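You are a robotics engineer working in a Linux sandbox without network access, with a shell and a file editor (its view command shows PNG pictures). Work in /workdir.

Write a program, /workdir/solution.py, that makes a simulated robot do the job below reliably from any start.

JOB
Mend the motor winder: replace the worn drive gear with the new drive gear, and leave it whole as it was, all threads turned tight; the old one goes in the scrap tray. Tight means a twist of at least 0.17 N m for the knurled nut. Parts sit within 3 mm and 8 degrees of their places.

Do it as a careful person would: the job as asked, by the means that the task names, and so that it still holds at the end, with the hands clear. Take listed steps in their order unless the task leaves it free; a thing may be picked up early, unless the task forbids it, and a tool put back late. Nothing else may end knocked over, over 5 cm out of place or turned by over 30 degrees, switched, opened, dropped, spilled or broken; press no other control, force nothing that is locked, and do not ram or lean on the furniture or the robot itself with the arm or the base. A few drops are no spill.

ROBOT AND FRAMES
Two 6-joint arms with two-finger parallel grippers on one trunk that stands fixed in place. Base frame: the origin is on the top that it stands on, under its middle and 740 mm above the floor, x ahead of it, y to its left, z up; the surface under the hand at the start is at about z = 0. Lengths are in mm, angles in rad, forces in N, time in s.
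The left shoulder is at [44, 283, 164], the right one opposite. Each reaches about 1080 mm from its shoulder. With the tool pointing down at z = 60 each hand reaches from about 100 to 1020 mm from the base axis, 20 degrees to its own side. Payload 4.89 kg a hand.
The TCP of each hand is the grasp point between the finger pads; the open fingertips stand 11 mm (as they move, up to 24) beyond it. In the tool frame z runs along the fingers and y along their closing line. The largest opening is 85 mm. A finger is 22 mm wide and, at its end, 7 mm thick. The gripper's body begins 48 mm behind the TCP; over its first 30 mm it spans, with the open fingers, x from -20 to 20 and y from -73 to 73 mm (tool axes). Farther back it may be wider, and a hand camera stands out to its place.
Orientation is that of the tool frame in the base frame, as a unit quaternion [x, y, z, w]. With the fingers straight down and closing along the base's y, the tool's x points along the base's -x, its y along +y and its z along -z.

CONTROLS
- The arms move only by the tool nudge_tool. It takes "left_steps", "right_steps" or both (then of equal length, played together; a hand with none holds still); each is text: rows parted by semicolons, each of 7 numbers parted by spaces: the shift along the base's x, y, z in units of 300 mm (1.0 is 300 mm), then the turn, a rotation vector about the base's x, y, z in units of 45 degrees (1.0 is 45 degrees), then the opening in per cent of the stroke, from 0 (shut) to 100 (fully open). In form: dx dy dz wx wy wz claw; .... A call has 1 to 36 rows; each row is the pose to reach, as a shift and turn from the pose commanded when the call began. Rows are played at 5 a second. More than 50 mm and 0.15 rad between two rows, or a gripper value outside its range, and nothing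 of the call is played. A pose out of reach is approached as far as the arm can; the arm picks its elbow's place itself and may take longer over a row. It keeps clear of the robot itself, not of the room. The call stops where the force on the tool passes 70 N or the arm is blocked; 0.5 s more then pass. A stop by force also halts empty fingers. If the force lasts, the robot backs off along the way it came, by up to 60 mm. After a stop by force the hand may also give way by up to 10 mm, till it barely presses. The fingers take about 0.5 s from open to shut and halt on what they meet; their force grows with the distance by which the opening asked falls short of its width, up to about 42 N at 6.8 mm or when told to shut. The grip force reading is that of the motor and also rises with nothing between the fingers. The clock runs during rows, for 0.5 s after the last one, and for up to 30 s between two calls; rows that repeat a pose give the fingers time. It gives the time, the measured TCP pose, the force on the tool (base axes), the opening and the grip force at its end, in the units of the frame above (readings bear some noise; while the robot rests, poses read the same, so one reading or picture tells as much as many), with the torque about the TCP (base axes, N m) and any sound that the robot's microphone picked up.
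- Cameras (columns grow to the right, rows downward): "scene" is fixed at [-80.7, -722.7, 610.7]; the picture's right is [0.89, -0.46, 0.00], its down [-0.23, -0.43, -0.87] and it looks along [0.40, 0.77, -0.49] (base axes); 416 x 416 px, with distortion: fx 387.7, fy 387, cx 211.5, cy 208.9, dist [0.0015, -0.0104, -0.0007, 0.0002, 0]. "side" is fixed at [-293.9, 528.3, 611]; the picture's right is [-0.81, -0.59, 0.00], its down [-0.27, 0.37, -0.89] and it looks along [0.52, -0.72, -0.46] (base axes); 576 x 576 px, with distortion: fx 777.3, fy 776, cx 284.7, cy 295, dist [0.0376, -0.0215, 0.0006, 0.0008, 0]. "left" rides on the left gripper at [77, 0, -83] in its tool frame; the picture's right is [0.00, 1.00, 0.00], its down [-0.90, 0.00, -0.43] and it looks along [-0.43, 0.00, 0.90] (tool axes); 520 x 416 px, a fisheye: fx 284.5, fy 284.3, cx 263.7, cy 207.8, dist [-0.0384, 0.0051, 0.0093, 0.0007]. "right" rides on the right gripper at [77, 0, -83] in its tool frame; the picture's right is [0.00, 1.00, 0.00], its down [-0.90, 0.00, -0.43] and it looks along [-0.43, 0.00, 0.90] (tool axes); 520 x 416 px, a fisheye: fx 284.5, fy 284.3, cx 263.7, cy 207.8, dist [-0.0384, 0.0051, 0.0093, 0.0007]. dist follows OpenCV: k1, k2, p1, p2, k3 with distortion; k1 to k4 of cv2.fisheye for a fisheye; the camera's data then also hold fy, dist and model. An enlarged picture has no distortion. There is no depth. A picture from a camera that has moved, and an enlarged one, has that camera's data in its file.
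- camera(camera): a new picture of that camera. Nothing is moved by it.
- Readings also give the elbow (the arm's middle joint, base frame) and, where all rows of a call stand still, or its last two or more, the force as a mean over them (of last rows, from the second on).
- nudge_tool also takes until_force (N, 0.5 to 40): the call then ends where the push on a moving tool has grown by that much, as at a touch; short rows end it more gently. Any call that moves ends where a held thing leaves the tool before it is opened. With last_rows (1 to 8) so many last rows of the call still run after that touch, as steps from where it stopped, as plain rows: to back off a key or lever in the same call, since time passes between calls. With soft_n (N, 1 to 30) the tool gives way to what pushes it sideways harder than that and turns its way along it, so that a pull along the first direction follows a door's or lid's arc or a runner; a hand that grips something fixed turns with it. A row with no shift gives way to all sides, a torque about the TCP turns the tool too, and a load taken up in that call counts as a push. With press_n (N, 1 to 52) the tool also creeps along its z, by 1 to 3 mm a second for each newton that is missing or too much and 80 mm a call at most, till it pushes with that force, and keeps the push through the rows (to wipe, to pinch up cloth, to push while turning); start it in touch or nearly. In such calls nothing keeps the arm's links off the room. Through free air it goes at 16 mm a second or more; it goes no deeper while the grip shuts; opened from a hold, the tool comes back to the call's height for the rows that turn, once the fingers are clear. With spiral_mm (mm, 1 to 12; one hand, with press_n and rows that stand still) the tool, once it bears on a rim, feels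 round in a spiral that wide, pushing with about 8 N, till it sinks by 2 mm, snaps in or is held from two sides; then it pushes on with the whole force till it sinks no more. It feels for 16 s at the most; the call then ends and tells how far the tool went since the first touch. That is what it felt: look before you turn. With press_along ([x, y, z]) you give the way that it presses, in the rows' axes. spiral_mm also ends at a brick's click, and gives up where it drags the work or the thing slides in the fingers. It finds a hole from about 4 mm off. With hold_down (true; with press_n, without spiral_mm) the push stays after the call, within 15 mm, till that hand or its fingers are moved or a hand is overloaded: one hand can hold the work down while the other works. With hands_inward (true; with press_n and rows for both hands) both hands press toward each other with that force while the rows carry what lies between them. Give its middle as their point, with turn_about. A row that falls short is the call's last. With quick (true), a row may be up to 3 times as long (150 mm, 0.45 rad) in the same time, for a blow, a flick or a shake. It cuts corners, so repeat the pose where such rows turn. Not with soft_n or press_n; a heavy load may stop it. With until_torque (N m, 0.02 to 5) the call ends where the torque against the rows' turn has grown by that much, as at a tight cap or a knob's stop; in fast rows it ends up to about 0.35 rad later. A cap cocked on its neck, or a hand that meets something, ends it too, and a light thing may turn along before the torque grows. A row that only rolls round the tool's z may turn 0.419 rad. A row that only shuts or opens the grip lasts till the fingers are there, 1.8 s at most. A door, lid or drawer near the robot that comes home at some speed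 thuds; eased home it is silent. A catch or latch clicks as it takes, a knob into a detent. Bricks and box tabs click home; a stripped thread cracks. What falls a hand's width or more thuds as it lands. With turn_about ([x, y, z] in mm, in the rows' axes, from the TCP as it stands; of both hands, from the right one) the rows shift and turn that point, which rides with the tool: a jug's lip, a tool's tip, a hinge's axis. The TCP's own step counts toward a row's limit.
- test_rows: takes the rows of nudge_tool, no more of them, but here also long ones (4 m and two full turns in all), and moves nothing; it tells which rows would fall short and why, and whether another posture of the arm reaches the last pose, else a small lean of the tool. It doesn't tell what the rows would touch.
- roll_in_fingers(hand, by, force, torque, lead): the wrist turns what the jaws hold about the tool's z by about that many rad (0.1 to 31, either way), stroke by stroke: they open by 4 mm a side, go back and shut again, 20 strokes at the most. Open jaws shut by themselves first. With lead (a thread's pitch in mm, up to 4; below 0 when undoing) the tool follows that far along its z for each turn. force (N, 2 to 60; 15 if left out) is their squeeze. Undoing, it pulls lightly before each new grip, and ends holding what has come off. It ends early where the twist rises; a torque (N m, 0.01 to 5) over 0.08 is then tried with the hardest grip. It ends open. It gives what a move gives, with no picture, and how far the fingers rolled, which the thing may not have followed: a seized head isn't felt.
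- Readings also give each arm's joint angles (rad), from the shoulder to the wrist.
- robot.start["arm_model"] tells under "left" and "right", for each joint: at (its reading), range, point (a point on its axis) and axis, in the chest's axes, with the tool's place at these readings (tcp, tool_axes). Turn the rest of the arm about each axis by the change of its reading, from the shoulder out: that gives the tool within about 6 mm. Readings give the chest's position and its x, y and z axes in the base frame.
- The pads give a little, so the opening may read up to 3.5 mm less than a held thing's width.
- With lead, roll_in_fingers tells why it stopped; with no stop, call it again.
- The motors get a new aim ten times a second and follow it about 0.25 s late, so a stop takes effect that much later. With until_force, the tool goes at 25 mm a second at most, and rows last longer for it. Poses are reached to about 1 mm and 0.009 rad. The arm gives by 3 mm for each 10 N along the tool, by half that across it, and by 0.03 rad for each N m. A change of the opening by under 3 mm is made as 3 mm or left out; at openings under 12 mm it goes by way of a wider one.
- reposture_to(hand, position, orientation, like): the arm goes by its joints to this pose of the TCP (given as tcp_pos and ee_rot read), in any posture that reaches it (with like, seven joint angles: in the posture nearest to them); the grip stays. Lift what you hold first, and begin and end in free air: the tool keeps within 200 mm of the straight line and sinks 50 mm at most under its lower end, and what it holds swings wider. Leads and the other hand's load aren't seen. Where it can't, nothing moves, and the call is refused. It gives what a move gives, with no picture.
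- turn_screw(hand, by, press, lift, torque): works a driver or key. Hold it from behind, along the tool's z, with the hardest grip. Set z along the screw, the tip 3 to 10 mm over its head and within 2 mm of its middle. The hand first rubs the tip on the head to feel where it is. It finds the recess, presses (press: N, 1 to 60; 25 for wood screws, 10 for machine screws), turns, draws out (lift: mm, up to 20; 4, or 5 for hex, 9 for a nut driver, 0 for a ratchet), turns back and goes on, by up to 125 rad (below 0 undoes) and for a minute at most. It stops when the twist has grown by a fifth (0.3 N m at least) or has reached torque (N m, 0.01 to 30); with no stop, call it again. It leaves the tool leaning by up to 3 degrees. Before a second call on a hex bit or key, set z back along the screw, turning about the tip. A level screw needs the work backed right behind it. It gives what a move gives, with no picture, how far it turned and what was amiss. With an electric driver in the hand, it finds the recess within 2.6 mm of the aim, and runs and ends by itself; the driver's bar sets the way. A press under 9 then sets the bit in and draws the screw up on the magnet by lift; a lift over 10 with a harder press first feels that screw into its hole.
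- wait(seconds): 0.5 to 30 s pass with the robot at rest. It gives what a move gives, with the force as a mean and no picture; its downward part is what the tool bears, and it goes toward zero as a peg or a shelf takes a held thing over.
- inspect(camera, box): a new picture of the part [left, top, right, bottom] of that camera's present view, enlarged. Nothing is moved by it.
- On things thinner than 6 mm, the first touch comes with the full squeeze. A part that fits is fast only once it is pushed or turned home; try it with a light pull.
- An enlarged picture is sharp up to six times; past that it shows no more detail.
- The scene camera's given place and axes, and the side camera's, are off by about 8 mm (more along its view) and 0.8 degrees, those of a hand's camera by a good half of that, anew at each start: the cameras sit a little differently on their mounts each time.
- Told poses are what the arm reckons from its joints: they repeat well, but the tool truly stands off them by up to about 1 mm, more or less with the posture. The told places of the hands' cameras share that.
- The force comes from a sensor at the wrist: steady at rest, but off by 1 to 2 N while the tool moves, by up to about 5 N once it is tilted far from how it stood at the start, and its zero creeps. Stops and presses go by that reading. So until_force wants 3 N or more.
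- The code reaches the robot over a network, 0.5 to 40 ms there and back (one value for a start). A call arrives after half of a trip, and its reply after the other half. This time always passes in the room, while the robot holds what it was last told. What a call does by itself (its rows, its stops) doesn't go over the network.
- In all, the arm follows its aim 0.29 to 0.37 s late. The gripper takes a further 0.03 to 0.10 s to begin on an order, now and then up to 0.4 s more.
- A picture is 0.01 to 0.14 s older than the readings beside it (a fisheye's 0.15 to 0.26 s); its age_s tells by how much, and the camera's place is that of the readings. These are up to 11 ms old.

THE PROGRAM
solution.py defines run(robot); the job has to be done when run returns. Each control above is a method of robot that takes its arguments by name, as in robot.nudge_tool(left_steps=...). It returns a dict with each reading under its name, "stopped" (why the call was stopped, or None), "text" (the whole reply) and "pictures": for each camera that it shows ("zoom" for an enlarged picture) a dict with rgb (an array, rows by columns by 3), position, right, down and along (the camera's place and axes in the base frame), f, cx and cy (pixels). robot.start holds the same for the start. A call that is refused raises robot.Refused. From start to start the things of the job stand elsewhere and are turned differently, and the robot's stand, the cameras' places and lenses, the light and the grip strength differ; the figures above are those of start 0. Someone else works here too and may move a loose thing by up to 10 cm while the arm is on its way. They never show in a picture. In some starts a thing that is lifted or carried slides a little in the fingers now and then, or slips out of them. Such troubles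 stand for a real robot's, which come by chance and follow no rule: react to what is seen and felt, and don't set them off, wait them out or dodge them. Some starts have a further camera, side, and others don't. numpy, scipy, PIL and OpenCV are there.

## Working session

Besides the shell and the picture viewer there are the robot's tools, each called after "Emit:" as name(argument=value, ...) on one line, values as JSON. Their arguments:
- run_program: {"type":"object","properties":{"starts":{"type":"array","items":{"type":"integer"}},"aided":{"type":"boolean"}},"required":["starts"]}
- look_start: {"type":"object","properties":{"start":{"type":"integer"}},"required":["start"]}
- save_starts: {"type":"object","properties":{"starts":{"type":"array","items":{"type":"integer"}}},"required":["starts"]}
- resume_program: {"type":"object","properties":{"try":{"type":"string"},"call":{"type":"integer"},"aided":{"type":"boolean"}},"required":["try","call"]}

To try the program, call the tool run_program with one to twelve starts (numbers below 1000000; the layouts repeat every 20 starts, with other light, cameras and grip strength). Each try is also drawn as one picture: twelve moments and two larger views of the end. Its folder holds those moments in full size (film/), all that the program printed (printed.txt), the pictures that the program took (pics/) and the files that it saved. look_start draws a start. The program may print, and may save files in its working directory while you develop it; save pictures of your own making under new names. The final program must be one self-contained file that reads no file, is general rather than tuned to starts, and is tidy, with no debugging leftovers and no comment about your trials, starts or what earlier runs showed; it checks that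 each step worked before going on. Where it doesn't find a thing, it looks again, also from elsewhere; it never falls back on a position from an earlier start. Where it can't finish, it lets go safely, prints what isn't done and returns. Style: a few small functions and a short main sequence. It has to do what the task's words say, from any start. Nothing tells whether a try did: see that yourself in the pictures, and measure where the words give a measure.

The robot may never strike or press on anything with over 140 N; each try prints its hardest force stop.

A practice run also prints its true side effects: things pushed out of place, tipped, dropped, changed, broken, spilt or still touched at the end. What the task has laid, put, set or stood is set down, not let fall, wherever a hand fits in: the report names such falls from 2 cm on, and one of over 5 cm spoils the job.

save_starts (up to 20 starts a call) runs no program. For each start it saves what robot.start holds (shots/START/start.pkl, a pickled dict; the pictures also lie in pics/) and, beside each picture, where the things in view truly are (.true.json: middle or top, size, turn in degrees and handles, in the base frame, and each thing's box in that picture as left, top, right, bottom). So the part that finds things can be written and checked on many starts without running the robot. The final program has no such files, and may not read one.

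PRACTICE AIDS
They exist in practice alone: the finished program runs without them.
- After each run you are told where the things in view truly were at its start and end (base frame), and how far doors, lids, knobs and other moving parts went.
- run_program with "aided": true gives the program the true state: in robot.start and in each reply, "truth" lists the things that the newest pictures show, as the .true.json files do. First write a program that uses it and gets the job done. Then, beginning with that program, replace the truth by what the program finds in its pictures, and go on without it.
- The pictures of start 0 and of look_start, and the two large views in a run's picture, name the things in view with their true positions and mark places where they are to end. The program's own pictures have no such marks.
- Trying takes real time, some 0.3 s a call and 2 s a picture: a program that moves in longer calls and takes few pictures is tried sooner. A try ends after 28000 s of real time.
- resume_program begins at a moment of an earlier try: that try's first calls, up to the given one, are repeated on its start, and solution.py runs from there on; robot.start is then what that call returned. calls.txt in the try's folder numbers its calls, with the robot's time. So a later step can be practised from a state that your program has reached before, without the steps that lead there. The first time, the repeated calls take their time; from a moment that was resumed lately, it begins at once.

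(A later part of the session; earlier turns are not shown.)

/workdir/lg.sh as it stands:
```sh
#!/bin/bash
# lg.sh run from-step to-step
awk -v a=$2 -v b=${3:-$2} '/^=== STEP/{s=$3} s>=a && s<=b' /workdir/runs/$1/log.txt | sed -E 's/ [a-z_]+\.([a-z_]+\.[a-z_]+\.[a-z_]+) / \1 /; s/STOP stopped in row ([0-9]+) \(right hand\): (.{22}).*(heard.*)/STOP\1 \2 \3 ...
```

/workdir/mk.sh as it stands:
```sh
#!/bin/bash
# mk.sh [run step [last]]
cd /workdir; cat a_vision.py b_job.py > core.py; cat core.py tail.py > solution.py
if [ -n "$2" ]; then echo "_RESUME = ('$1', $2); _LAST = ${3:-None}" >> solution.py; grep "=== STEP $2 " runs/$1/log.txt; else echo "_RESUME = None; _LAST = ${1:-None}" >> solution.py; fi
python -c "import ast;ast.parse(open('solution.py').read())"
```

```bash
cd /workdir && cat a_vision.py; cat tail.py
```

```text
"""Swap the motor winder's worn drive gear for the new one, with the right hand and its camera.

Lengths are in mm, angles in degrees unless named otherwise, and poses are 4 x 4 matrices.
A part's frame stands at its foot, on its axis; the winder's stands on the table under its middle;
the hand's stands at the TCP with z up the wrist and the camera on its -x side.
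"""
import itertools
from dataclasses import dataclass

import cv2
import numpy as np
from numpy.linalg import inv, norm
from scipy import ndimage
from scipy.linalg import eigvalsh
from scipy.optimize import least_squares
from scipy.spatial.transform import Rotation


# ---------------------------------------------------------------- poses

def motion(v):
    """The pose with the shift v[:3] and the rotation vector v[3:] (rad)."""
    T = np.eye(4)
    T[:3, :3] = cv2.Rodrigues(np.array(v[3:], float))[0]
    T[:3, 3] = v[:3]
    return T


def pose(x=0.0, y=0.0, z=0.0, yaw=0.0):
    return motion([x, y, z, 0, 0, np.radians(yaw)])


def leaning(angle):
    return motion([0, 0, 0, 0, np.radians(angle), 0])


def rotvec(T):
    return Rotation.from_matrix(T[:3, :3]).as_rotvec()


def heading(T):
    """The yaw of T's y axis, counted within the wrist's range."""
    return (np.degrees(np.arctan2(-T[0, 1], T[1, 1])) + 135) % 360 - 135


def tilt(T):
    return np.degrees(np.arccos(min(T[2, 2], 1)))


def raised(T, z):
    """The pose T brought to the height z."""
    return pose(z=z - T[2, 3]) @ T


def apply(T, points):
    return np.asarray(points) @ T[:3, :3].T + T[:3, 3]


def grid(step, x, y, z=0):
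    """Shifts of up to x, y and z either way."""
    axes = [np.arange(-(half // step), half // step + 1) * step for half in (x, y, z)]
    return np.stack(np.meshgrid(*axes), -1).reshape(-1, 3)


# ---------------------------------------------------------------- shapes

@dataclass
class Shape:
    """Marks along a thing's edges, and convex solids (rows of planes) that hide them.

    A mark is a point, the edge's tangent there and, on a round side only, the way that side faces.
    """
    marks: np.ndarray
    solids: list

    @property
    def points(self):
        return self.marks[:, 0]

    def __add__(self, other):
        return Shape(np.r_[self.marks, other.marks], self.solids + other.solids)

    def __getitem__(self, chosen):
        return Shape(self.marks[chosen], self.solids)

    @property
    def middle(self):
        return (self.points.min(0) + self.points.max(0)) / 2

    @property
    def size(self):
        return norm(self.points[:, :2], axis=1).max()

    def at(self, T):
        back = inv(T)
        return Shape(self.marks @ T[:3, :3].T + [T[:3, 3], [0] * 3, [0] * 3], [s @ back for s in self.solids])


def box(hx, hy, x=0.0, y=0.0):
    return np.array([[hx, hy], [-hx, hy], [-hx, -hy], [hx, -hy]]) + [x, y]


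def ring(r, x=0.0, y=0.0, corners=24):
    angles = np.arange(corners) * 2 * np.pi / corners
    return np.c_[x + r * np.cos(angles), y + r * np.sin(angles)]


def edge(outline, z, step=2.0):
    """A level, closed edge."""
    marks = []
    for a, b in zip(outline, np.roll(outline, -1, 0)):
        count = max(1, int(norm(b - a) / step))
        marks += [[[*(a + (b - a) * (i + 0.5) / count), z], [*((b - a) / norm(b - a)), 0], [0] * 3]
                  for i in range(count)]
    return Shape(np.array(marks), [])


def solid(outline, low, high):
    """An upright convex prism whose edges are not looked for."""
    sides = np.roll(outline, -1, 0) - outline
    out = np.c_[sides[:, 1], -sides[:, 0]] / norm(sides, axis=1)[:, None]
    planes = np.r_[np.c_[out, 0 * out[:, 0], -(out * outline).sum(1)], [[0, 0, 1, -high], [0, 0, -1, low]]]
    return Shape(np.zeros((0, 3, 3)), [planes])


def prism(outline, low, high, step=2.0):
    return solid(outline, low, high) + edge(outline, low, step) + edge(outline, high, step)


def rod(r, low, high, x=0.0):
    """An upright cylinder with the lines along its side."""
    marks = [[[x + r * c, r * s, z], [0, 0, 1], [c, s, 0]] for c, s in ring(1) for z in np.arange(low + 1, high, 1.5)]
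    return Shape(np.array(marks), solid(ring(r, x), low, high).solids)


def teeth():
    radii = np.array([22.2, 23.9, 25.36, 25.36, 23.9, 22.2])
    angles = np.arange(32)[:, None] * np.pi / 16 + np.array([-1.26, -1.0, -0.52, 0.52, 1.0, 1.26]) / radii
    return np.c_[(radii * np.cos(angles)).ravel(), (radii * np.sin(angles)).ravel()]


def finger(side, opening):
    gap = opening / 2
    return (solid(box(11.5, 4.3, 0, side * (gap + 3.7)), -24, 16)
            + solid(box(14, 12, 0, side * (gap + 13)), -4, 50)
            + solid(box(20, 32, 0, side * (gap + 32)), 18, 85))


CRANK_ARM = np.r_[ring(11.05, 23.9, corners=16)[np.arange(-4, 5)], ring(7.57, -36.1, corners=16)[4:13]]
CRANK = (prism(CRANK_ARM, 0, 9, 1.5) + edge(box(4.6, 4.6), 9, 1) + edge(box(4.6, 4.6), 0, 1)
         + rod(10.5, 9, 19.7, 23.9) + solid(ring(9.1, 23.9), 9, 22.2) + edge(ring(9.1, 23.9), 22.2)
         + rod(8, 12.5, 28.8, -36.1) + solid(ring(6.05, -36.1), 9, 32) + edge(ring(6.05, -36.1), 32))
NUT = (prism(ring(12.5, corners=12), 4, 13, 1.2) + Shape(rod(12.3, 4, 13).marks, []) + edge(ring(3.4, corners=16), 13)
       + rod(6.5, 0, 4) + edge(ring(6.5), 0) + edge(ring(3.4, corners=16), 0))
COVER = prism(box(17, 82), 0, 4.7) + prism(box(11.6, 11.6, 0, 20), 4.7, 18.5)
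for z in (0, 4.7):
    COVER += edge(ring(7.5, 0, -22), z) + edge(ring(3.6, 0, 72, 16), z) + edge(ring(3.6, 0, -72, 16), z)
HUB = (rod(7, 8, 33) + edge(ring(6.4), 33.2) + prism(box(4.3, 4.3), 33.2, 42.9, 0.8) + edge(ring(3.2, corners=16), 0))
GEAR = HUB + solid(ring(26), 0, 8) + edge(teeth(), 8) + edge(teeth(), 0)
BLANK = HUB + prism(ring(24, corners=48), 0, 8, 1)
TRAY = edge(box(54.7, 49.7), 29, 3) + edge(box(52.5, 47.5), 29, 3) + solid(box(50, 45), 0, 4) + edge(box(40, 35), 0, 20)
BODY = (prism(box(36, 92), 0, 4) + prism(box(29, 84), 41, 45) + solid(box(22, 74), 0, 41)
        + solid(ring(25, 0, 10, 8), 46, 55) + solid(box(3, 25, 0, 0), 45, 65))
for side in (-1, 1):
    TRAY += solid(box(3, 49, 51.5 * side), 0, 29) + solid(box(54, 3, 0, 46.5 * side), 0, 29)
    BODY += solid(box(6, 6, 0, 72 * side), 45, 66) + solid(box(2.5, 2.5, 0, 72 * side), 66, 82)
    BODY += edge(ring(3.2, 28, 84 * side, 12), 4.7) + edge(ring(3.2, -28, 84 * side, 12), 4.7)
GEAR_SEAT, COVER_SEAT, CRANK_SEAT = pose(0, -22, 55), pose(0, 0, 66), pose(0, -22, 88)
NUT_SEATS = pose(0, -72, 71), pose(0, 72, 71)
WINDER = (BODY + GEAR[:0].at(GEAR_SEAT) + COVER.at(COVER_SEAT) + CRANK.at(CRANK_SEAT)
          + NUT.at(NUT_SEATS[0]) + NUT.at(NUT_SEATS[1]))


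# ---------------------------------------------------------------- seeing

@dataclass
class Mounting:
    """The camera's pose on the tool, and the small tilt between the tool's told and true axes."""
    camera: np.ndarray
    tilt: np.ndarray

    def tool(self, told):
        T = self.tilt @ told
        T[:3, 3] = told[:3, 3]
        return T


class View:
    """An enlarged picture of the hand camera, with the tool's pose and the fingers as they stood."""

    def __init__(self, picture, aim, told, opening, mounting):
        self.image = cv2.GaussianBlur(picture["rgb"].astype(np.float32), (0, 0), 0.8)
        self.f, self.centre = picture["f"], np.array([picture["cx"], picture["cy"]])
        self.aim, self.told, self.mounting = aim, told, mounting
        self.in_front = (finger(1, opening) + finger(-1, opening)).at(told)
        self.grain = np.median(norm(np.gradient(self.image, axis=1), axis=2))
        self.fields = {}

    @property
    def tool(self):
        return self.mounting.tool(self.told)

    @property
    def eye(self):
        return self.tool @ self.mounting.camera

    def project(self, points):
        p = apply(inv(self.eye), points)
        return self.f * p[..., :2] / p[..., 2:] + self.centre

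    def sample(self, points):
        """The colours at a sheet of points; not a number outside the picture."""
        uv = self.project(points).astype(np.float32)
        return cv2.remap(self.image, uv, None, cv2.INTER_LINEAR, borderValue=(np.nan,) * 3)

    def scale(self, point):
        """Pixels to a millimetre at that point."""
        return self.f / apply(inv(self.eye), point)[..., 2]

    def contrast(self, points):
        """How fast the colour changes, per millimetre, at a sheet of points."""
        smooth = cv2.GaussianBlur(np.log(self.image + 25), (0, 0), 0.7)
        slope = cv2.dilate(norm(np.dstack(np.gradient(smooth, axis=(0, 1))), axis=2), np.ones((2, 2)))
        uv = self.project(points).astype(np.float32)
        return cv2.remap(slope, uv, None, cv2.INTER_LINEAR, borderValue=np.nan) * self.scale(points)

    def normals(self, shape):
        d = self.project(shape.points + 0.1 * shape.marks[:, 1]) - self.project(shape.points)
        return np.c_[d[:, 1], -d[:, 0]] / norm(d, axis=1)[:, None]

    def open_to(self, points, solids):
        """Which of the points no solid hides."""
        free, rays = np.ones(len(points), bool), self.eye[:3, 3] - points
        for planes in solids:
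            rate = rays @ planes[:, :3].T + 1e-9
            t = -(points @ planes[:, :3].T + planes[:, 3] + 0.25) / rate
            free &= np.where(rate < 0, t, 0).max(1, initial=0) >= np.where(rate > 0, t, 1).min(1, initial=1)
        return free

    def outlines(self, shape, solids):
        """Indices of the marks that stand out as edges from here and that no solid hides."""
        rays = self.eye[:3, 3] - shape.points
        slant = abs(np.einsum("ijk,ik->ij", shape.marks[:, 1:], rays)) / norm(rays, axis=1)[:, None]
        chosen = np.flatnonzero((slant < [0.9, 0.13]).all(1))
        return chosen[self.open_to(shape.points[chosen], solids)]

    def field(self, blur):
        """Edge direction at each pixel as a double angle, about 1 long near a clear edge."""
        blur = round(max(blur, 1.0) * 2) / 2
        if blur not in self.fields:
            smooth = cv2.GaussianBlur(np.log(self.image + 25), (0, 0), blur / 2)
            gy, gx = np.gradient(smooth * blur, axis=(0, 1))
            tensor = np.dstack([(gx * gx - gy * gy).sum(2), 2 * (gx * gy).sum(2), (gx * gx + gy * gy).sum(2)])
            tensor = cv2.GaussianBlur(tensor, (0, 0), blur / 2)
            self.fields[blur] = tensor[..., :2] / (tensor[..., 2:] + 0.005)
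        return self.fields[blur]

    def match(self, shape, shifts, blur, most=120):
        """How well the shape's edges lie on the picture's after each of the shifts (blur in mm)."""
        seen = self.outlines(shape, shape.solids)
        shape = shape[seen[::len(seen) // most + 1]]
        n = self.normals(shape)
        eye = self.eye
        x, y, z = np.float32(shifts @ eye[:3, :3]).T[..., None] + np.float32(apply(inv(eye), shape.points)).T[:, None]
        u, v = (np.float32(self.f) * w / z + np.float32(c) for w, c in zip((x, y), self.centre))
        found = cv2.remap(self.field(blur * self.scale(shape.middle)), u, v, cv2.INTER_LINEAR)
        wanted = np.float32(np.c_[n[:, 0] ** 2 - n[:, 1] ** 2, 2 * n.prod(1)])
        return found.reshape(len(shifts), -1) @ wanted.ravel() / len(n)

    def edges(self, shape, reach):
        """Indices of the points in sight, the edge pixels within reach of them, normals and weights."""
        seen = self.outlines(shape, shape.solids + self.in_front.solids)
        seen = seen[(abs(self.project(shape.points[seen]) - 260) < 254).all(1)]
        if not len(seen):
            return seen, np.zeros((0, 2)), np.zeros((0, 2)), np.zeros(0)
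        uv, n = self.project(shape.points[seen]), self.normals(shape[seen])
        steps = np.arange(-reach - 2, reach + 3)
        across = (uv[:, None] + steps[:, None] * n[:, None]).astype(np.float32)
        profile = cv2.remap(self.image, across, None, cv2.INTER_LINEAR, borderMode=cv2.BORDER_REPLICATE)
        slope = norm(profile[:, 2:] - profile[:, :-2], axis=2) / 2
        before, peak, after = slope[:, :-2], slope[:, 1:-1], slope[:, 2:]
        merit = np.sqrt(peak) * (peak >= before) * (peak >= after) * np.exp(-(steps[2:-2] / (reach + 0.7)) ** 2)
        best = np.arange(len(seen)), merit.argmax(1)
        bend = np.minimum(before + after - 2 * peak, -1e-6)[best]
        offset = steps[2:-2][best[1]] + np.clip((before - after)[best] / (2 * bend), -0.5, 0.5)
        weight = np.clip((peak[best] - 2 * self.grain) / (3 + 3 * self.grain), 0, 1) * (merit[best] > 0)
        return seen, uv + offset[:, None] * n, n, weight

    def misses(self, points, edges):
        seen, found, n, weight = edges
        return weight * ((self.project(points[seen]) - found) * n).sum(1)

    def hits(self, shape):
        """The marks in sight, their pixels, and from 0 to 1 whether the picture has an edge at each."""
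        seen, found, n, weight = self.edges(shape, 2)
        off = ((self.project(shape.points[seen]) - found) * n).sum(1)
        return shape.marks[seen], found, np.minimum(6 * weight, 1) * np.exp(-(off / 1.2) ** 2)

    def explained(self, shape):
        """How much of the picture's edges the shape accounts for, less its edges that are missing."""
        _, pixels, hits = self.hits(shape)
        canvas = np.zeros(self.image.shape[:2], np.float32)
        canvas[tuple(pixels.round().astype(int).T[::-1])] = hits
        return cv2.dilate(canvas, np.ones((5, 5))).sum() / 5 - (1 - hits).sum()


def robust(misses, reach):
    """Residuals under which stray edges count for little."""
    return np.sign(misses) * np.sqrt(np.log1p((misses * 4 / reach) ** 2))


def moved(T, shape, v):
    """A shape's pose T shifted by v[:3] and turned by v[3:] (rad) about the shape's middle."""
    middle = apply(T, shape.middle)
    return pose(*middle) @ motion(v) @ pose(*-middle) @ T


def refine(views, shape, start, slack, reaches=(4, 3, 2, 2)):
    """Fit a shape's pose to the pictures; slack tells how far it may move along and about the base's axes."""
    def misses(v):
        points = apply(moved(start, shape, v * slack), shape.points)
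        return np.concatenate([view.misses(points, e) for view, e in zip(views, edges)])

    v = np.zeros(6)
    for reach in reaches:
        edges = [view.edges(shape.at(moved(start, shape, v * slack)), reach) for view in views]
        v = least_squares(lambda v: np.r_[robust(misses(v), reach), 1.5 * v], v, max_nfev=8).x
    return moved(start, shape, v * slack)


def best_fit(views, shape, poses, shifts, blur, most=120):
    scores = np.array([sum(view.match(shape.at(T), shifts, blur, most) for view in views) for T in poses])
    i, j = np.unravel_index(scores.argmax(), scores.shape)
    return pose(*shifts[j]) @ poses[i]


STANDING = np.array([3, 3, 0.02, 1e-4, 1e-4, 0.1])
FREE = np.array([3, 3, 3, 0.03, 0.03, 0.1])


def agreement(views, shape):
    """The share of the shape's edges that the pictures show, among those that run in the worst direction."""
    marks, _, hits = (np.concatenate(column) for column in zip(*(view.hits(shape) for view in views)))
    run = marks[:, 1, :2]
    return eigvalsh(run.T * hits @ run, run.T @ run + 2 * np.eye(2))[0]


def coarseness(shape):
    """The step and blur of a first search for the shape."""
    return np.clip(shape.size / 7, 2, 3.5)


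def search(views, shape, start, symmetry, span):
    """Rough poses of a shape, turned about the vertical and shifted within the span, the likeliest first."""
    step = coarseness(shape)
    turns = np.arange(0, np.radians(symmetry), step / shape.size)
    poses = [moved(start, shape, [0, 0, 0, 0, 0, turn]) for turn in turns]
    shifts = grid(step, *np.divide(span, [1, 1, 2])) * [1, 1, 2]
    scores = np.array([sum(view.match(shape.at(T), shifts, step, 80) for view in views) for T in poses])
    while scores.max() > 0:
        i, j = np.unravel_index(scores.argmax(), scores.shape)
        scores[np.ix_(np.cos(turns - turns[i]) > -0.5, norm(shifts - shifts[j], axis=1) < 15)] = 0
        yield pose(*shifts[j]) @ poses[i]


def settle(views, shape, T, blur):
    """Climb from a rough pose to a better one, however the thing may be tilted."""
    radii = norm(np.cross((shape.points - shape.middle)[:, None], np.eye(3)), axis=2).max(0)
    for _ in range(6):
        turns = [moved(T, shape, [0, 0, 0, *T[:3, :3] @ v]) for v in grid(1, 1, 1, 1) * 0.8 * blur / radii]
        T, before = best_fit(views, shape, turns, 0.6 * blur * grid(1, 2, 2, 2), blur), T
        if np.allclose(T, before):
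            break
    return T


def track(views, shape, guess, slack, span):
    """A thing's pose within the span and a few degrees of the guess, with its agreement."""
    turns = [moved(guess, shape, [0, 0, 0, 0, 0, turn]) for turn in np.arange(-5, 6) * 0.6 / shape.size]
    T = refine(views, shape, best_fit(views, shape, turns, grid(0.5, span, span), 0.5, 300), slack, (6, 4, 3, 2))
    return agreement(views, shape.at(T)), T


def squared(view, gear):
    """The gear's pose turned by whole teeth till its axes lie along the square on its top."""
    sheet = grid(0.125, 6, 6).reshape(97, 97, 3)
    gy, gx = np.gradient(np.nan_to_num(view.sample(apply(gear, sheet + [0, 0, 42.7]))), axis=(0, 1))
    slope = (gx + 1j * gy)[abs(norm(sheet, axis=2) - 4.6) < 1.2]
    turn = np.degrees(np.angle((slope ** 4 / (abs(slope) ** 2.5 + 1e-6)).sum())) / 4
    return gear @ pose(yaw=round(turn / 11.25) * 11.25)


def calibrate(views, rough):
    """Set the views' mounting so that they agree on the winder, and return the winder's pose."""
    mounting, told = views[0].mounting, views[0].mounting.camera
    edges = []
    for view in views:
        turns = [rough @ pose(yaw=a) for a in np.arange(-4.5, 5, 1.5)]
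        apparent = best_fit([view], WINDER, turns, grid(2, 26, 26), 2, 200)
        apparent = best_fit([view], WINDER, [apparent], grid(2, 16, 16, 24), 1.5, 200)
        edges.append(view.edges(WINDER.at(refine([view], WINDER, apparent, 3 * FREE, (8, 6, 4, 3, 2))), 2))

    def assume(v):
        mounting.camera = told @ motion([*8 * v[:3], *0.02 * v[3:6]])
        mounting.tilt = motion([0, 0, 0, *0.005 * v[6:8], 0])
        return rough @ pose(*20 * v[8:10], 0, 10 * v[10])

    def misses(v):
        points = apply(assume(v), WINDER.points)
        return np.concatenate([view.misses(points, e) for view, e in zip(views, edges)])

    v = least_squares(lambda v: np.r_[misses(v), v], np.zeros(11), loss="soft_l1").x
    for reach in (4, 3, 2, 2):
        winder = WINDER.at(assume(v))
        edges = [view.edges(winder, reach) for view in views]
        v = least_squares(lambda v: np.r_[robust(misses(v), reach), v], v, max_nfev=10).x
    return assume(v)


# ================================================================ development only
import pickle as _pk, sys as _sys, time as _time, traceback as _tb
_log = open('log.txt', 'w')
_REC = dict(views=[], fits=[], states={})
def _say(*a): print(*a, file=_log, flush=True)
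def _who():
    f, out = _sys._getframe(2), []
    while f:
        n = f.f_code.co_name
        if not n.startswith(('_', '<')) and n not in ('run', 'play', 'main'): out.append(n)
        if n == 'run': break
        f = f.f_back
    return '.'.join(out[:4][::-1])
def _p(T):
    l = np.degrees(rotvec(pose(yaw=-heading(T)) @ T))
    return '%.1f %.1f %.1f y%.1f t(%.1f %.1f)' % (*T[:3, 3], heading(T), l[0], l[1])
class _Proxy:
    def __init__(s, r, n=0): s._r, s.n, s.start, s.Refused, s.truth = r, n, r.start, r.Refused, None
    def __getattr__(s, name):
        def _call(**k):
            s.n += 1
            try: o = getattr(s._r, name)(**k)
            except Exception as e:
                _say(s.n, _who(), name, 'EXC', str(e)[:200]); raise
            opt = {a: b for a, b in k.items() if not a.endswith('steps')}
            if name == 'test_rows': _say(s.n, _who(), 'TEST', o['text'][:90].replace('\n', ' '))
            elif name in ('inspect', 'camera'):
                s.truth = o.get('truth')
                _say(s.n, _who(), 'PIC', '; '.join('%s %s y%s t%s f%s' % (t['name'][:9], [int(v) for v in t['centre']], t['yaw'], t['tilt'], t['foot_top_z'][0]) for t in s.truth or [] if 'centre' in t and any(w in t['name'] for w in _WATCH)))
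            else:
                extra = [l for l in o['text'].split('\n') if l and not l.startswith(('left', 'right_', 'chest', 'time', 'head', 'right joints', 'stopped', 'stops so'))]
                _say(s.n, _who(), 't%.0f' % o['time'], _p(told_pose(o)), 'F', o['right_force'], 'Tz', o['right_torque'][2], 'op', o['right_opening'], opt or '', ('STOP ' + o['stopped'][:90]) if o['stopped'] else '', ' '.join(extra)[:250])
            return o
        return _call
_WATCH = ['drive', 'tray']
_look0, _track0 = Hand.look, track
def _look(s, point, radius):
    v = _look0(s, point, radius); v.n = s.robot.n
    _REC['views'].append(dict(n=v.n, who=_who(), f=v.f, c=v.centre, told=v.told, opening=s.reply['right_opening'], truth=s.robot.truth, point=point, radius=radius))
    _REC['mounting'] = (s.mounting.camera, s.mounting.tilt)
    return v
Hand.look = _look
def _name(shape): return [k for k, v in globals().items() if v is shape][0]
def _track(views, shape, guess, *a, **k):
    q, T = _track0(views, shape, guess, *a, **k); view = views[0]
    if _sys._getframe(1).f_code.co_name not in ('sees', 'sits_well'): return q, T
    _say('    FIT', _name(shape), '%.2f' % q, _p(T), ' from guess', _p(inv(guess) @ T), ' in hand', _p(inv(view.tool) @ T))
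    _REC['fits'].append(dict(n=view.n, shape=_name(shape), guess=guess, T=T, q=q, who=_who()))
    return q, T
track = _track
_find0 = Job.find
def _find(job, thing):
    _say('    FIND', thing.name, 'last', _p(thing.pose)); _find0(job, thing); _say('    FOUND', thing.name, thing.middle.round(1), 'tilt %.0f' % tilt(thing.pose), 'cpu %.0f' % _time.process_time())
Job.find = _find
_choose0 = Job.choose
def _choose(job, options, without, *a):
    g, w = _choose0(job, options, without, *a)
    _say('    CHOSE of', len(options), _p(g), 'w', w, 'room %.1f' % job.table.room(apply(g, hull(w)), without), 'lean %.0f' % tilt(inv(without[0].pose) @ g)); return g, w
Job.choose = _choose
def _dump(job):
    r, job.hand.robot = job.hand.robot, None
    d = {k: v for k, v in job.__dict__.items()}
    import copy
    b = _pk.dumps(_plain(d)); job.hand.robot = r
    return b
def _plain(d):
    h = d['hand']
    return dict(things={k: (t.pose, t.seat) for k, t in _things(d).items()}, held=d['held'], width=d['width'], free=d['table'] and d['table'].free,
                hand=dict(opening=h.opening, lens=h.lens, told_camera=h.told_camera), mounting=(h.mounting.camera, h.mounting.tilt))
def _things(d): return {t.name: t for v in d.values() for t in (v if isinstance(v, list) else [v]) if isinstance(t, Thing)}
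def run(robot):
    first = 0
    if _RESUME:
        n, blob = _pk.load(open('/workdir/runs/%s/rec.pkl' % _RESUME[0], 'rb'))['states'][_RESUME[1]]; st = _pk.loads(blob); first = _RESUME[1]
        real = robot.start; px = _Proxy(robot, n); px.start = dict(real, pictures=dict(right=st['hand']['lens'])); job = Job(px)
        job.hand.__dict__.update(st['hand']); job.hand.mounting = Mounting(*st['mounting']); job.held = st['held']; job.width = st['width']; job.winder.shape = BODY
        for k, t in _things(job.__dict__).items(): t.pose, t.seat = st['things'][k]
        job.table = Table.__new__(Table); job.table.free = st['free']; job.table.things = list(_things(job.__dict__).values())
    else:
        px = _Proxy(robot); job = Job(px)
    try:
        for i, (words, step, *arguments) in list(enumerate(plan(job)))[first:_LAST]:
            _REC['states'][i] = (px.n, _dump(job))
            name = arguments[0].name if arguments else ''
            _WATCH[:] = [name.split()[0 if 'gear' in name else -1], 'tray' if 'worn' in name else '#'] if name else ['new', 'tray']
            _say('=== STEP', i, arguments[1].__name__ if arguments else step.__name__, name, 'after call', px.n, 'cpu %.0f' % _time.process_time())
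            step(*arguments)
        job.withdraw(); print('finished', px.n, job.hand.reply['time'])
    except Exception:
        _say(_tb.format_exc()); print('step', i, 'call', px.n, _tb.format_exc().split('\n')[-2])
    finally:
        _pk.dump(_REC, open('rec.pkl', 'wb'))
```

```bash
cd /workdir && sed -n 300,372p b_job.py; tail -3 solution.py
```

```text
# ---------------------------------------------------------------- the job

OVERLOOKS = [pose(265, 10, 400) @ leaning(12), pose(250, -70, 370) @ leaning(8), pose(330, 60, 380) @ leaning(18)]
TILES = [[220, -170, 0], [220, 20, 0], [220, 200, 0]]
STROKE = (-105, 195)
PITCH = 1.0
THREAD = 5.5
TIGHT = 0.27


def gear(name):
    return Thing(name, GEAR, 90, 0.36, (Grip(pose(z=22.5), 45, 14), Grip(pose(z=4), 45, 50.5)), (0, 118), 20)


def nut(name):
    return Thing(name, NUT, 30, 0.33, (Grip(pose(z=8, yaw=15), 30, 24.25),), (0, 90, 180), 12, -90)


class Job:
    def __init__(self, robot):
        self.hand = Hand(robot)
        self.winder = Thing("winder", WINDER, 360, 0.45)
        self.tray = Thing("scrap tray", TRAY, 180, 0.36)
        grips = Grip(pose(-10, 0, 5.4), 180, 19.4), Grip(pose(-36.1, 0, 21, 90), 180, 16), Grip(pose(-4.6, 0, 8, 90), 180, 78.6)
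        self.crank = Thing("crank", CRANK, 360, 0.45, grips, (0, 90, 180, 270), 10, 0)
        plate = [Grip(pose(0, y, 2, 90), 180, 34) for y in (0, 25, -25, 50)]
        grips = Grip(pose(0, 20, 12, 90), 180, 24.1), *plate, Grip(pose(0, 20, 12), 180, 24.1)
        self.cover = Thing("cover", COVER, 360, 0.5, grips, (0, 110, 180, 250), 22)
        self.nuts = [nut("right nut"), nut("left nut")]
        self.worn, self.new = gear("worn gear"), gear("new gear")
        self.table = self.view = self.held = self.width = None
        self.tried = []

    # ---- looking

    def survey(self, overlook, tiles=TILES):
        self.hand.travel(overlook)
        return [self.hand.look(tile, 210) for tile in tiles]

    def find_winder(self):
        """Find the winder and calibrate the camera on it; returns the survey that showed it."""
        hand, winder = self.hand, self.winder
        for overlook in OVERLOOKS:
            hand.mounting.camera = hand.told_camera
            views, close = self.survey(overlook), []
            rough = winder.sightings(views)[0]
            for yaw, y, z in ((180, 45, 190), (180, -45, 160), (90, 0, 170), (0, -45, 190), (0, 45, 160)):
                hand.travel(pose(*apply(rough, [0, y, z]), yaw))
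                close.append(hand.look(apply(rough, [0, 0, 60]), 115))
            winder.pose = calibrate(close, rough)
            if agreement(close, WINDER.at(winder.pose)) > winder.sure:
                return views
        raise Trouble("the winder was not found")

    def prepare(self):
        """Put the left hand aside, find the things and map the table."""
        hand = self.hand
        aside = steps(told_pose(hand.reply, "left"), pose(480, 290, 480), least=12)
        hand.play(steps(hand.pose, OVERLOOKS[0], least=12), left_steps=text(aside, 85))
        views = self.find_winder()
        self.winder.shape = BODY
        parts = [self.worn, self.cover, self.crank, *self.nuts]
        for part, seat in zip(parts, (GEAR_SEAT, COVER_SEAT, CRANK_SEAT, *NUT_SEATS)):
            part.pose, part.seat = self.winder.pose @ seat, self.winder.pose @ seat
        self.new.seat = self.worn.seat
        for thing in (self.tray, self.new):
            thing.pose = next(T for T in thing.sightings(views) if tilt(T) < 5)
        self.table = Table(views, [self.winder, self.tray, self.new, *parts])

    def look(self, thing, point, margin):
        """A view of the thing's place that knows what other things hide."""
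        self.view = self.hand.look(point, thing.shape.size + margin)
    finally:
        _pk.dump(_REC, open('rec.pkl', 'wb'))
_RESUME = ('021_start135', 4); _LAST = 6
```

Emit:
resume_program(try="021_start135", call=197, aided=true)

```text
start 135: the program ran to its end; ended at 689 s after 124 calls; force stops 0; side effects: none; picture: runs/022_start135/film.png
truly, at the start (base frame, mm): double gear middle [252.0, -30.0, 56.0], turned -90.0 degrees; new drive gear middle [334.0, -229.0, 22.0], turned 173.0 degrees; winder cover middle [252.0, -40.0, 76.0], turned -90.0 degrees; winder crank middle [247.0, -62.0, 104.0], turned 180.0 degrees; knurled nut middle [252.0, 32.0, 77.0], turned -90.0 degrees; knurled nut middle [252.0, -112.0, 77.0], turned -90.0 degrees; worn drive gear middle [252.0, -62.0, 77.0], turned -90.0 degrees; scrap tray top [290.0, 120.0, 4.0], turned -7.0 degrees; clamp bar middle [457.0, -365.0, 16.0], turned 0.0 degrees; clamp bar middle [407.0, -365.0, 16.0], turned 0.0 degrees; winder leaflet middle [497.0, 19.0, 133.0], turned -95.0 degrees; wing rib middle [292.0, -328.0, 18.0], turned -90.0 degrees; root rib middle [292.0, -355.0, 18.0], turned -90.0 degrees; wing rib middle [292.0, -382.0, 18.0], turned -90.0 degrees; root rib middle [292.0, -409.0, 18.0], turned -90.0 degrees; wing rib middle [292.0, -436.0, 18.0], turned -90.0 degrees
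truly, at the end (base frame, mm): double gear middle [252.0, -30.0, 56.0], turned -90.0 degrees; new drive gear middle [334.0, -229.0, 22.0], turned 173.0 degrees; winder cover middle [74.0, -109.0, 15.0], turned -166.0 degrees; winder crank middle [141.0, -72.0, 16.0], turned 178.0 degrees; knurled nut middle [308.0, 228.0, 7.0], turned -23.0 degrees; knurled nut middle [260.0, -169.0, 7.0], turned 14.0 degrees; worn drive gear middle [290.0, 120.0, 26.0], turned -90.0 degrees; scrap tray top [290.0, 120.0, 4.0], turned -7.0 degrees; winding hook middle [252.0, 2.0, 38.0], turned to 0.0 degrees (shut 0.0, open 360.0); winder leaflet middle [497.0, 19.0, 133.0], turned -95.0 degrees; scrap tray middle [290.0, 120.0, 15.0], turned -7.0 degrees
truly, parts that move: winding hook turns from 0 (shut) to 360 (open) degrees: 0 at the start, 0 to 0 on the way, 0 at the end
Trying again: the cover is not where it should be.
finished 301 688.5
```

```bash
cd /workdir && cat ev.sh; W=170 ./lg.sh 022_start135 0 280
```

```text
#!/bin/bash
# ev.sh run [from to] : condensed log of events
W=${W:-175} ./lg.sh $1 ${2:-0} ${3:-12} | grep -vE "TEST every|find.travel.go|find.look.look|survey|regrip|unscrew|tighten|screw_on.roll|go_over.travel|take.travel|let_go|sees.look|rise.go" | sed -E 's/ from guess.*in hand/ ih/; s/ F \[/ F[/; s/\{.force.: [0-9]+\}//; s/the force on the tool//'
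=== STEP 4 park cover after call 177 cpu 1
178 take.travel.go t362 252.2 -40.4 150.5 y90.2 t(0.2 0.1) F [-0.6,0.6,0.7] Tz -0.01 op 36.0   
179 go_over.choose.reaches TEST every row is in reach
    CHOSE of 2 251.9 -19.8 97.1 y90.0 t(-0.0 -0.0) w 24.1 room 11.0 lean 0
180 go_over.travel.go t364 251.7 -20.0 149.5 y90.0 t(0.2 0.1) F [0.0,-0.1,0.4] Tz -0.01 op 38.8   
182 sees.look.look PIC winder co [196,10,9] y-52.0 t174 f-9.0
    FIT COVER 0.33 261.8 -42.0 66.0 y-1.0 t(0.0 -0.0)  from guess 9.8 -2.3 -0.0 y-0.9 t(-0.0 -0.0)  in hand -22.1 -10.3 -83.5 y-91.0 t(-0.0 -0.2)
    FIND cover last 251.9 -39.8 66.0 y-0.0 t(0.0 -0.0)
183 find.travel.go t368 252.2 -39.4 230.4 y-0.3 t(0.0 0.0) F [-0.4,0.6,-0.2] Tz -0.02 op 38.8   
185 find.look.look PIC winder co [196,10,9] y-52.0 t174 f-9.0
186 find.travel.go t372 252.1 -39.7 230.1 y90.2 t(-0.2 0.2) F [-0.4,0.5,0.5] Tz -0.01 op 38.8   
188 find.look.look PIC winder co [196,10,9] y-52.0 t174 f-9.0
189 find.travel.go t376 251.5 -39.8 229.5 y180.0 t(-0.1 0.1) F [-0.4,0.5,0.6] Tz -0.02 op 38.8   
191 find.look.look PIC winder co [196,10,9] y-52.0 t174 f-9.0
192 survey.travel.go t411 264.5 9.7 400.6 y0.1 t(0.4 11.9) F [0.0,0.2,0.0] Tz -0.01 op 38.8   
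194 places.survey.look PIC winder co [196,10,9] y-52.0 t174 f-9.0
196 places.survey.look PIC winder co [196,10,9] y-52.0 t174 f-9.0
198 places.survey.look PIC winder co [196,10,9] y-52.0 t174 f-9.0
200 places.survey.look PIC winder co [196,10,9] y-52.0 t174 f-9.0
201 find.travel.go t446 196.5 9.7 229.6 y0.0 t(-0.5 0.3) F [0.0,0.8,1.0] Tz 0.0 op 38.8   
203 find.look.look PIC winder co [196,10,9] y-52.0 t174 f-9.0
204 find.travel.go t450 196.1 10.8 229.7 y89.8 t(0.0 -0.2) F [-0.2,0.6,0.5] Tz -0.01 op 38.8   
206 find.look.look PIC winder co [196,10,9] y-52.0 t174 f-9.0
207 find.travel.go t454 195.0 9.7 230.2 y180.2 t(-0.1 0.2) F [0.3,0.8,0.3] Tz -0.02 op 38.8   
209 find.look.look PIC winder co [196,10,9] y-52.0 t174 f-9.0
    FOUND cover [196.2  10.    8.6] tilt 174 cpu 102
210 take.travel.go t483 252.1 -39.7 150.4 y180.1 t(0.2 -0.3) F [-0.4,0.5,0.4] Tz -0.02 op 38.8   
211 go_over.choose.reaches TEST every row is in reach
    CHOSE of 8 166.8 47.0 39.0 y128.0 t(-0.7 -5.6) w 34 room 13.0 lean 180
212 go_over.travel.go t485 169.1 42.5 150.0 y128.0 t(-0.3 -5.5) F [0.3,0.7,0.2] Tz 0.02 op 47.9   
214 sees.look.look PIC winder co [196,10,9] y-52.0 t174 f-9.0
    FIT COVER 0.94 196.6 9.0 17.8 y38.1 t(0.1 179.0)  from guess 0.2 -0.1 -0.0 y0.0 t(0.0 -0.0)  in hand -55.7 -0.2 -127.4 y-90.0 t(0.0 179.6)
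215 go_over.choose.reaches TEST every row is in reach
    CHOSE of 8 166.7 46.8 39.0 y128.0 t(-0.7 -5.6) w 34 room 13.0 lean 180
216 go_over.travel.go t487 169.2 42.3 149.9 y128.1 t(-0.6 -5.9) F [0.2,1.0,0.1] Tz 0.02 op 47.9   
217 take.approach.feel t491 169.0 42.6 88.9 y128.1 t(-0.9 -5.5) F [0.1,0.8,0.6] Tz 0.01 op 47.9 {'force': 8}  
218 take.approach.feel t493 167.6 45.2 60.8 y127.7 t(-0.3 -5.6) F [0.0,0.9,0.6] Tz 0.0 op 47.9 {'force': 8}  
220 sees.look.look PIC winder co [196,10,9] y-52.0 t174 f-9.0
    FIT COVER 0.92 196.3 9.0 17.8 y38.1 t(0.1 179.0)  from guess 0.2 0.2 0.0 y-0.0 t(-0.0 0.0)  in hand -50.1 -0.3 -38.2 y-89.7 t(0.0 179.6)
221 take.approach.feel t497 167.6 45.1 53.2 y128.2 t(-0.6 -5.1) F [-0.4,1.3,0.3] Tz 0.01 op 47.9 {'force': 8}  
222 take.approach.feel t499 166.1 47.1 38.9 y127.7 t(-0.6 -5.9) F [-0.4,0.7,0.5] Tz 0.0 op 47.9 {'force': 8}  
223 shut_on.shut.open t500 166.1 47.2 38.9 y127.7 t(-0.6 -5.9) F [-0.4,0.7,0.5] Tz -0.01 op 33.9   
224 take.feel t503 165.9 47.4 63.3 y127.7 t(-0.6 -6.0) F [-0.1,1.0,-0.8] Tz -0.02 op 33.9 {'force': 12}  
225 take.rise.go t504 165.4 46.9 149.3 y127.4 t(0.1 -6.7) F [-3.8,0.5,-2.8] Tz -0.22 op 33.9   
226 park.reaches TEST right hand would fall short: row 7 (row 7: the arm would meet the robot's body; short by 8
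227 park.reaches TEST every row is in reach
228 set_down.travel.go t510 164.7 96.8 150.8 y0.8 t(59.6 -0.1) F [-1.1,3.3,-0.8] Tz -0.2 op 33.9   
229 park.set_down.feel t515 164.6 95.8 68.9 y-0.5 t(60.5 1.0) F [-1.4,3.5,-0.2] Tz -0.22 op 33.9 {'force': 4} STOP21 the force on the tool 
230 set_down.rise.go t516 163.8 95.8 150.6 y0.3 t(59.7 0.2) F [-1.2,4.2,-0.8] Tz -0.22 op 33.9   
231 park.reaches TEST every row is in reach
232 set_down.travel.go t519 128.7 107.8 150.2 y89.7 t(60.5 0.1) F [1.5,-1.7,-0.8] Tz -0.24 op 33.9   
233 park.set_down.feel t521 129.1 108.2 133.7 y90.1 t(60.2 -0.1) F [2.0,-0.7,-1.0] Tz -0.22 op 33.9 {'force': 4} STOP6 the force on the tool 
234 set_down.rise.go t522 128.1 107.8 150.1 y89.6 t(60.4 0.3) F [1.4,-1.5,-1.1] Tz -0.24 op 33.9   
235 park.reaches TEST right hand would fall short: row 3,4,5,6 (row 3: the arm would meet the robot's body; s
236 park.reaches TEST every row is in reach
237 set_down.travel.go t524 140.2 -143.7 150.1 y59.1 t(60.2 0.6) F [0.6,0.8,-1.2] Tz 0.08 op 33.9   
238 park.set_down.feel t528 140.1 -144.1 70.2 y59.6 t(60.2 0.7) F [0.5,0.3,-0.9] Tz 0.01 op 33.9 {'force': 4} STOP20 the force on the tool 
239 park.set_down.open t529 140.2 -144.1 70.2 y59.6 t(60.2 0.7) F [0.8,0.2,-0.5] Tz 0.03 op 45.8   
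240 set_down.let_go.go t530 159.0 -155.0 82.7 y60.0 t(60.2 0.3) F [0.4,0.7,-0.5] Tz 0.03 op 45.8   
241 let_go.rise.go t531 159.1 -155.0 149.9 y59.9 t(60.0 0.5) F [0.5,0.5,-0.2] Tz 0.04 op 45.8   
    FIND cover last 102.8 -181.0 0.0 y-29.6 t(0.0 0.0)
242 find.travel.go t535 130.1 -150.1 230.2 y-0.1 t(0.3 -0.2) F [-0.1,0.6,0.1] Tz -0.02 op 45.8   
244 find.look.look PIC winder co [74,-109,15] y-166.0 t7 f0.0
245 find.travel.go t539 129.6 -149.9 229.8 y90.3 t(-0.3 0.3) F [-0.3,0.6,0.3] Tz -0.03 op 45.8   
247 find.look.look PIC winder co [74,-109,15] y-166.0 t7 f0.0
248 find.travel.go t543 130.1 -150.0 230.0 y179.9 t(0.2 -0.1) F [-0.3,0.4,0.6] Tz 0.0 op 45.8   
250 find.look.look PIC winder co [74,-109,15] y-166.0 t7 f0.0
251 survey.travel.go t576 265.4 9.9 400.4 y-0.0 t(0.3 12.1) F [-0.2,0.1,0.1] Tz -0.03 op 45.8   
253 places.survey.look PIC winder co [74,-109,15] y-166.0 t7 f0.0
255 places.survey.look PIC winder co [74,-109,15] y-166.0 t7 f0.0
257 places.survey.look PIC winder co [74,-109,15] y-166.0 t7 f0.0
259 places.survey.look PIC winder co [74,-109,15] y-166.0 t7 f0.0
260 find.travel.go t611 129.7 -109.7 229.8 y0.2 t(0.1 0.1) F [0.3,1.1,0.3] Tz -0.01 op 45.8   
262 find.look.look PIC winder co [74,-109,15] y-166.0 t7 f0.0
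263 find.travel.go t615 130.2 -109.8 229.6 y89.5 t(-0.1 -0.1) F [-0.2,1.0,0.2] Tz -0.01 op 45.8   
265 find.look.look PIC winder co [74,-109,15] y-166.0 t7 f0.0
266 find.travel.go t619 130.4 -109.2 230.0 y180.5 t(-0.2 0.1) F [-0.1,0.5,-0.1] Tz -0.02 op 45.8   
268 find.look.look PIC winder co [74,-109,15] y-166.0 t7 f0.0
    FOUND cover [  73.7 -108.8   14.3] tilt 7 cpu 198
=== STEP 5 scrap worn gear after call 268 cpu 198
269 take.travel.go t646 252.1 -40.0 150.3 y179.9 t(0.5 0.0) F [-0.1,1.2,0.5] Tz -0.02 op 45.8   
270 go_over.choose.reaches TEST every row is in reach
    CHOSE of 7 251.9 -61.8 97.0 y90.0 t(-0.0 -0.0) w 14 room 8.5 lean 0
271 go_over.travel.go t649 251.1 -61.0 150.1 y90.0 t(0.2 -0.1) F [0.1,1.0,0.3] Tz -0.03 op 28.0   
273 sees.look.look PIC worn driv [252,-62,77] y-90.0 t0 f55.0; scrap tra [290,120,15] y-7.0 t0 f0.0
    FIT GEAR 0.75 252.2 -61.7 55.0 y0.1 t(0.0 -0.0)  from guess 0.3 0.0 -0.0 y0.2 t(-0.0 0.0)  in hand -1.2 -1.3 -95.1 y-90.0 t(-0.3 -0.2)
274 go_over.choose.reaches TEST every row is in reach
    CHOSE of 7 252.2 -61.7 97.0 y90.1 t(-0.0 -0.0) w 14 room 8.5 lean 0
275 go_over.travel.go t651 252.7 -62.2 150.1 y90.2 t(0.2 -0.1) F [0.0,1.1,0.5] Tz -0.03 op 28.0   
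276 take.approach.feel t653 251.9 -61.9 146.9 y90.2 t(-0.2 0.4) F [-0.2,0.6,0.2] Tz -0.01 op 28.0 {'force': 8}  
277 take.approach.feel t656 252.2 -61.9 119.6 y90.2 t(0.2 -0.2) F [-0.1,1.0,0.3] Tz -0.01 op 28.0 {'force': 8}  
279 sees.look.look PIC worn driv [252,-62,77] y-90.0 t0 f55.0; scrap tra [290,120,15] y-7.0 t0 f0.0
    FIT GEAR 0.68 252.2 -61.8 55.0 y0.2 t(0.0 -0.0)  from guess 0.1 -0.1 -0.0 y0.0 t(-0.0 -0.0)  in hand -0.1 -0.3 -64.7 y-89.9 t(-0.3 -0.2)
280 take.approach.feel t659 252.1 -61.0 110.5 y90.1 t(0.4 0.4) F [0.3,0.7,0.5] Tz -0.01 op 28.0 {'force': 8}  
281 take.approach.feel t662 251.9 -62.6 97.2 y90.2 t(-0.2 0.0) F [-0.2,1.0,0.2] Tz 0.0 op 28.0 {'force': 8}  
282 shut_on.shut.open t663 251.8 -62.6 97.3 y90.2 t(-0.1 -0.1) F [-0.6,1.2,0.7] Tz 0.0 op 14.0   
283 take.feel t665 252.7 -61.9 119.6 y90.2 t(-0.2 0.0) F [0.2,0.7,-0.4] Tz -0.02 op 14.0 {'force': 12}  
284 take.rise.go t666 252.7 -62.1 150.1 y90.2 t(-0.2 0.0) F [0.5,0.9,-0.5] Tz -0.05 op 14.0   
285 scrap.choose.reaches TEST every row is in reach
    CHOSE of 35 289.5 119.5 46.0 y90.0 t(0.0 0.0) w 14 room 23.5 lean 0
286 scrap.travel.go t668 288.5 119.8 149.4 y90.2 t(0.3 0.2) F [0.0,0.7,0.1] Tz -0.01 op 14.0   
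288 scrap.sits_well.look PIC worn driv [289,120,129] y-90.0 t0 f107.0; scrap tra [290,120,15] y-7.0 t0 f0.0
    FIT GEAR 0.54 288.7 120.6 106.8 y0.0 t(-0.1 -0.3)  from guess -0.3 0.3 -0.5 y0.0 t(-0.0 -0.7)  in hand 0.9 0.0 -42.8 y-90.0 t(-0.3 -0.4)
290 sees.look.look PIC worn driv [289,120,129] y-90.0 t0 f107.0; scrap tra [290,120,15] y-7.0 t0 f0.0
    FIT TRAY 0.80 289.4 120.1 -0.0 y-7.4 t(-0.0 0.0)  from guess -0.2 0.5 -0.0 y-0.2 t(-0.0 -0.0)  in hand 0.1 -0.9 -149.6 y-97.5 t(-0.1 -0.2)
291 set_down.travel.go t672 289.8 119.2 150.4 y90.2 t(0.2 -0.0) F [-0.2,0.9,0.2] Tz -0.02 op 14.0   
292 scrap.set_down.feel t677 289.3 119.0 57.2 y90.2 t(0.2 -0.0) F [-0.3,1.2,0.1] Tz -0.01 op 14.0 {'force': 4}  
293 scrap.set_down.feel t679 289.6 119.0 46.4 y90.2 t(0.2 -0.0) F [0.2,0.9,0.8] Tz 0.0 op 14.0 {'force': 4} STOP8 the force on the tool 
294 scrap.set_down.open t680 289.6 119.0 46.3 y90.2 t(0.2 -0.0) F [0.0,0.8,0.3] Tz -0.01 op 25.9   
295 set_down.let_go.go t681 289.6 118.1 70.6 y90.2 t(0.2 0.3) F [0.0,1.1,0.0] Tz -0.04 op 25.9   
296 let_go.rise.go t682 289.5 118.4 150.5 y90.2 t(0.2 0.3) F [0.0,1.1,0.2] Tz -0.04 op 25.9   
298 sees.look.look PIC worn driv [290,120,26] y-90.0 t0 f4.0; scrap tra [290,120,15] y-7.0 t0 f0.0
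    FIT GEAR 0.73 289.7 119.7 4.0 y0.1 t(-0.0 0.0)  from guess 0.2 -0.4 -0.0 y-0.1 t(-0.0 0.0)  in hand 1.6 -0.4 -146.4 y-90.0 t(0.2 -0.1)
300 sees.look.look PIC worn driv [290,120,26] y-90.0 t0 f4.0; scrap tra [290,120,15] y-7.0 t0 f0.0
    FIT TRAY 0.81 289.4 119.8 -0.0 y-7.3 t(-0.0 0.0)  from guess 0.1 -0.2 -0.0 y0.1 t(-0.0 -0.0)  in hand 1.8 -0.2 -150.4 y-97.4 t(0.2 -0.1)
301 withdraw.travel.go t688 264.9 10.2 400.1 y-0.2 t(-0.0 12.0) F [0.5,0.2,0.1] Tz -0.04 op 25.9   
```

View /workdir/runs/022_start135/film.png

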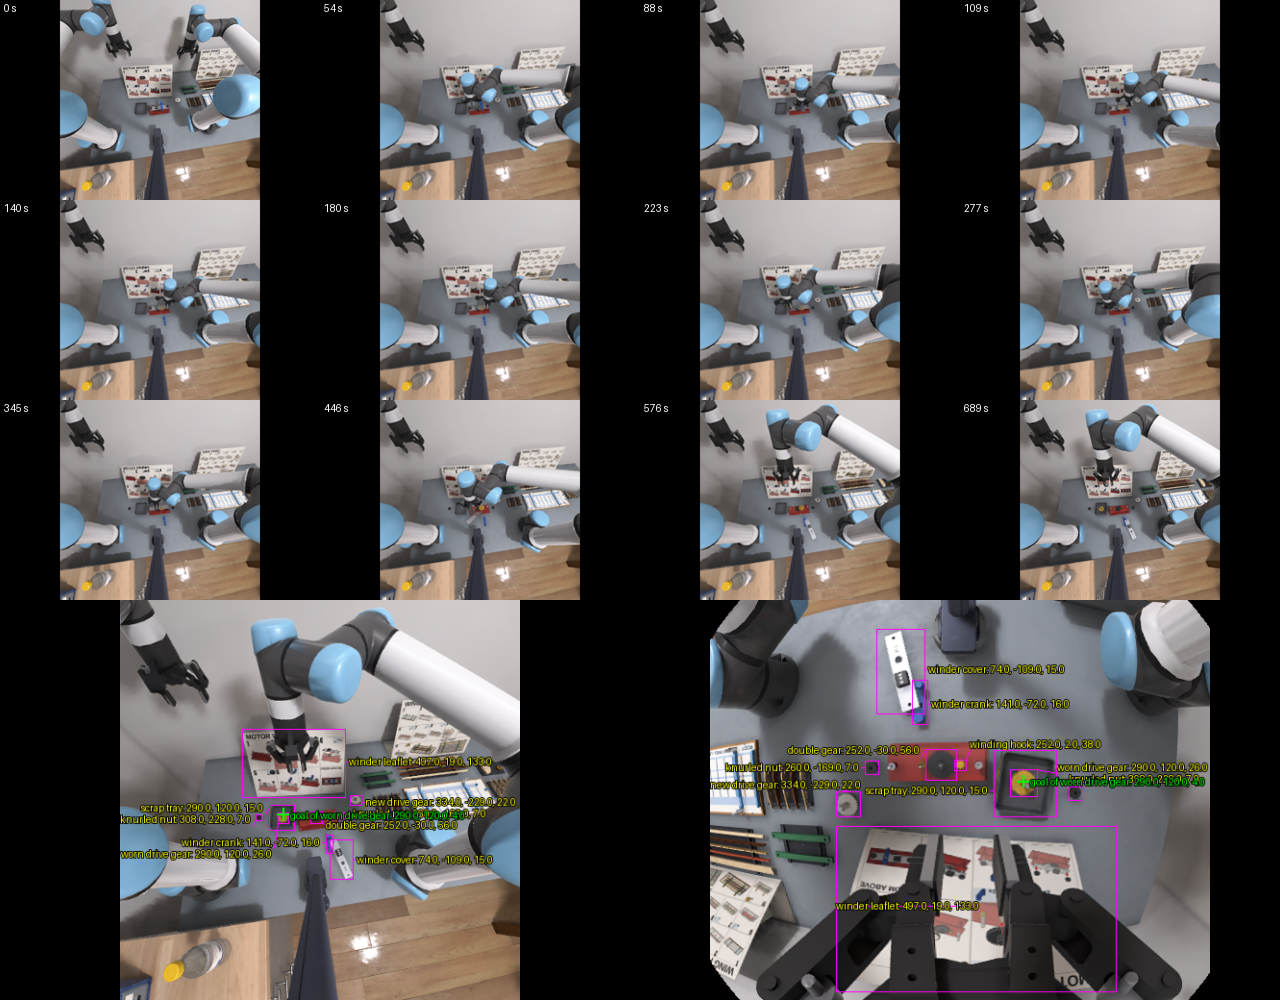

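```bash
cd /workdir && ./mk.sh 021_start127 4 6
```

```text
=== STEP 4 park cover after call 184 cpu 55
```

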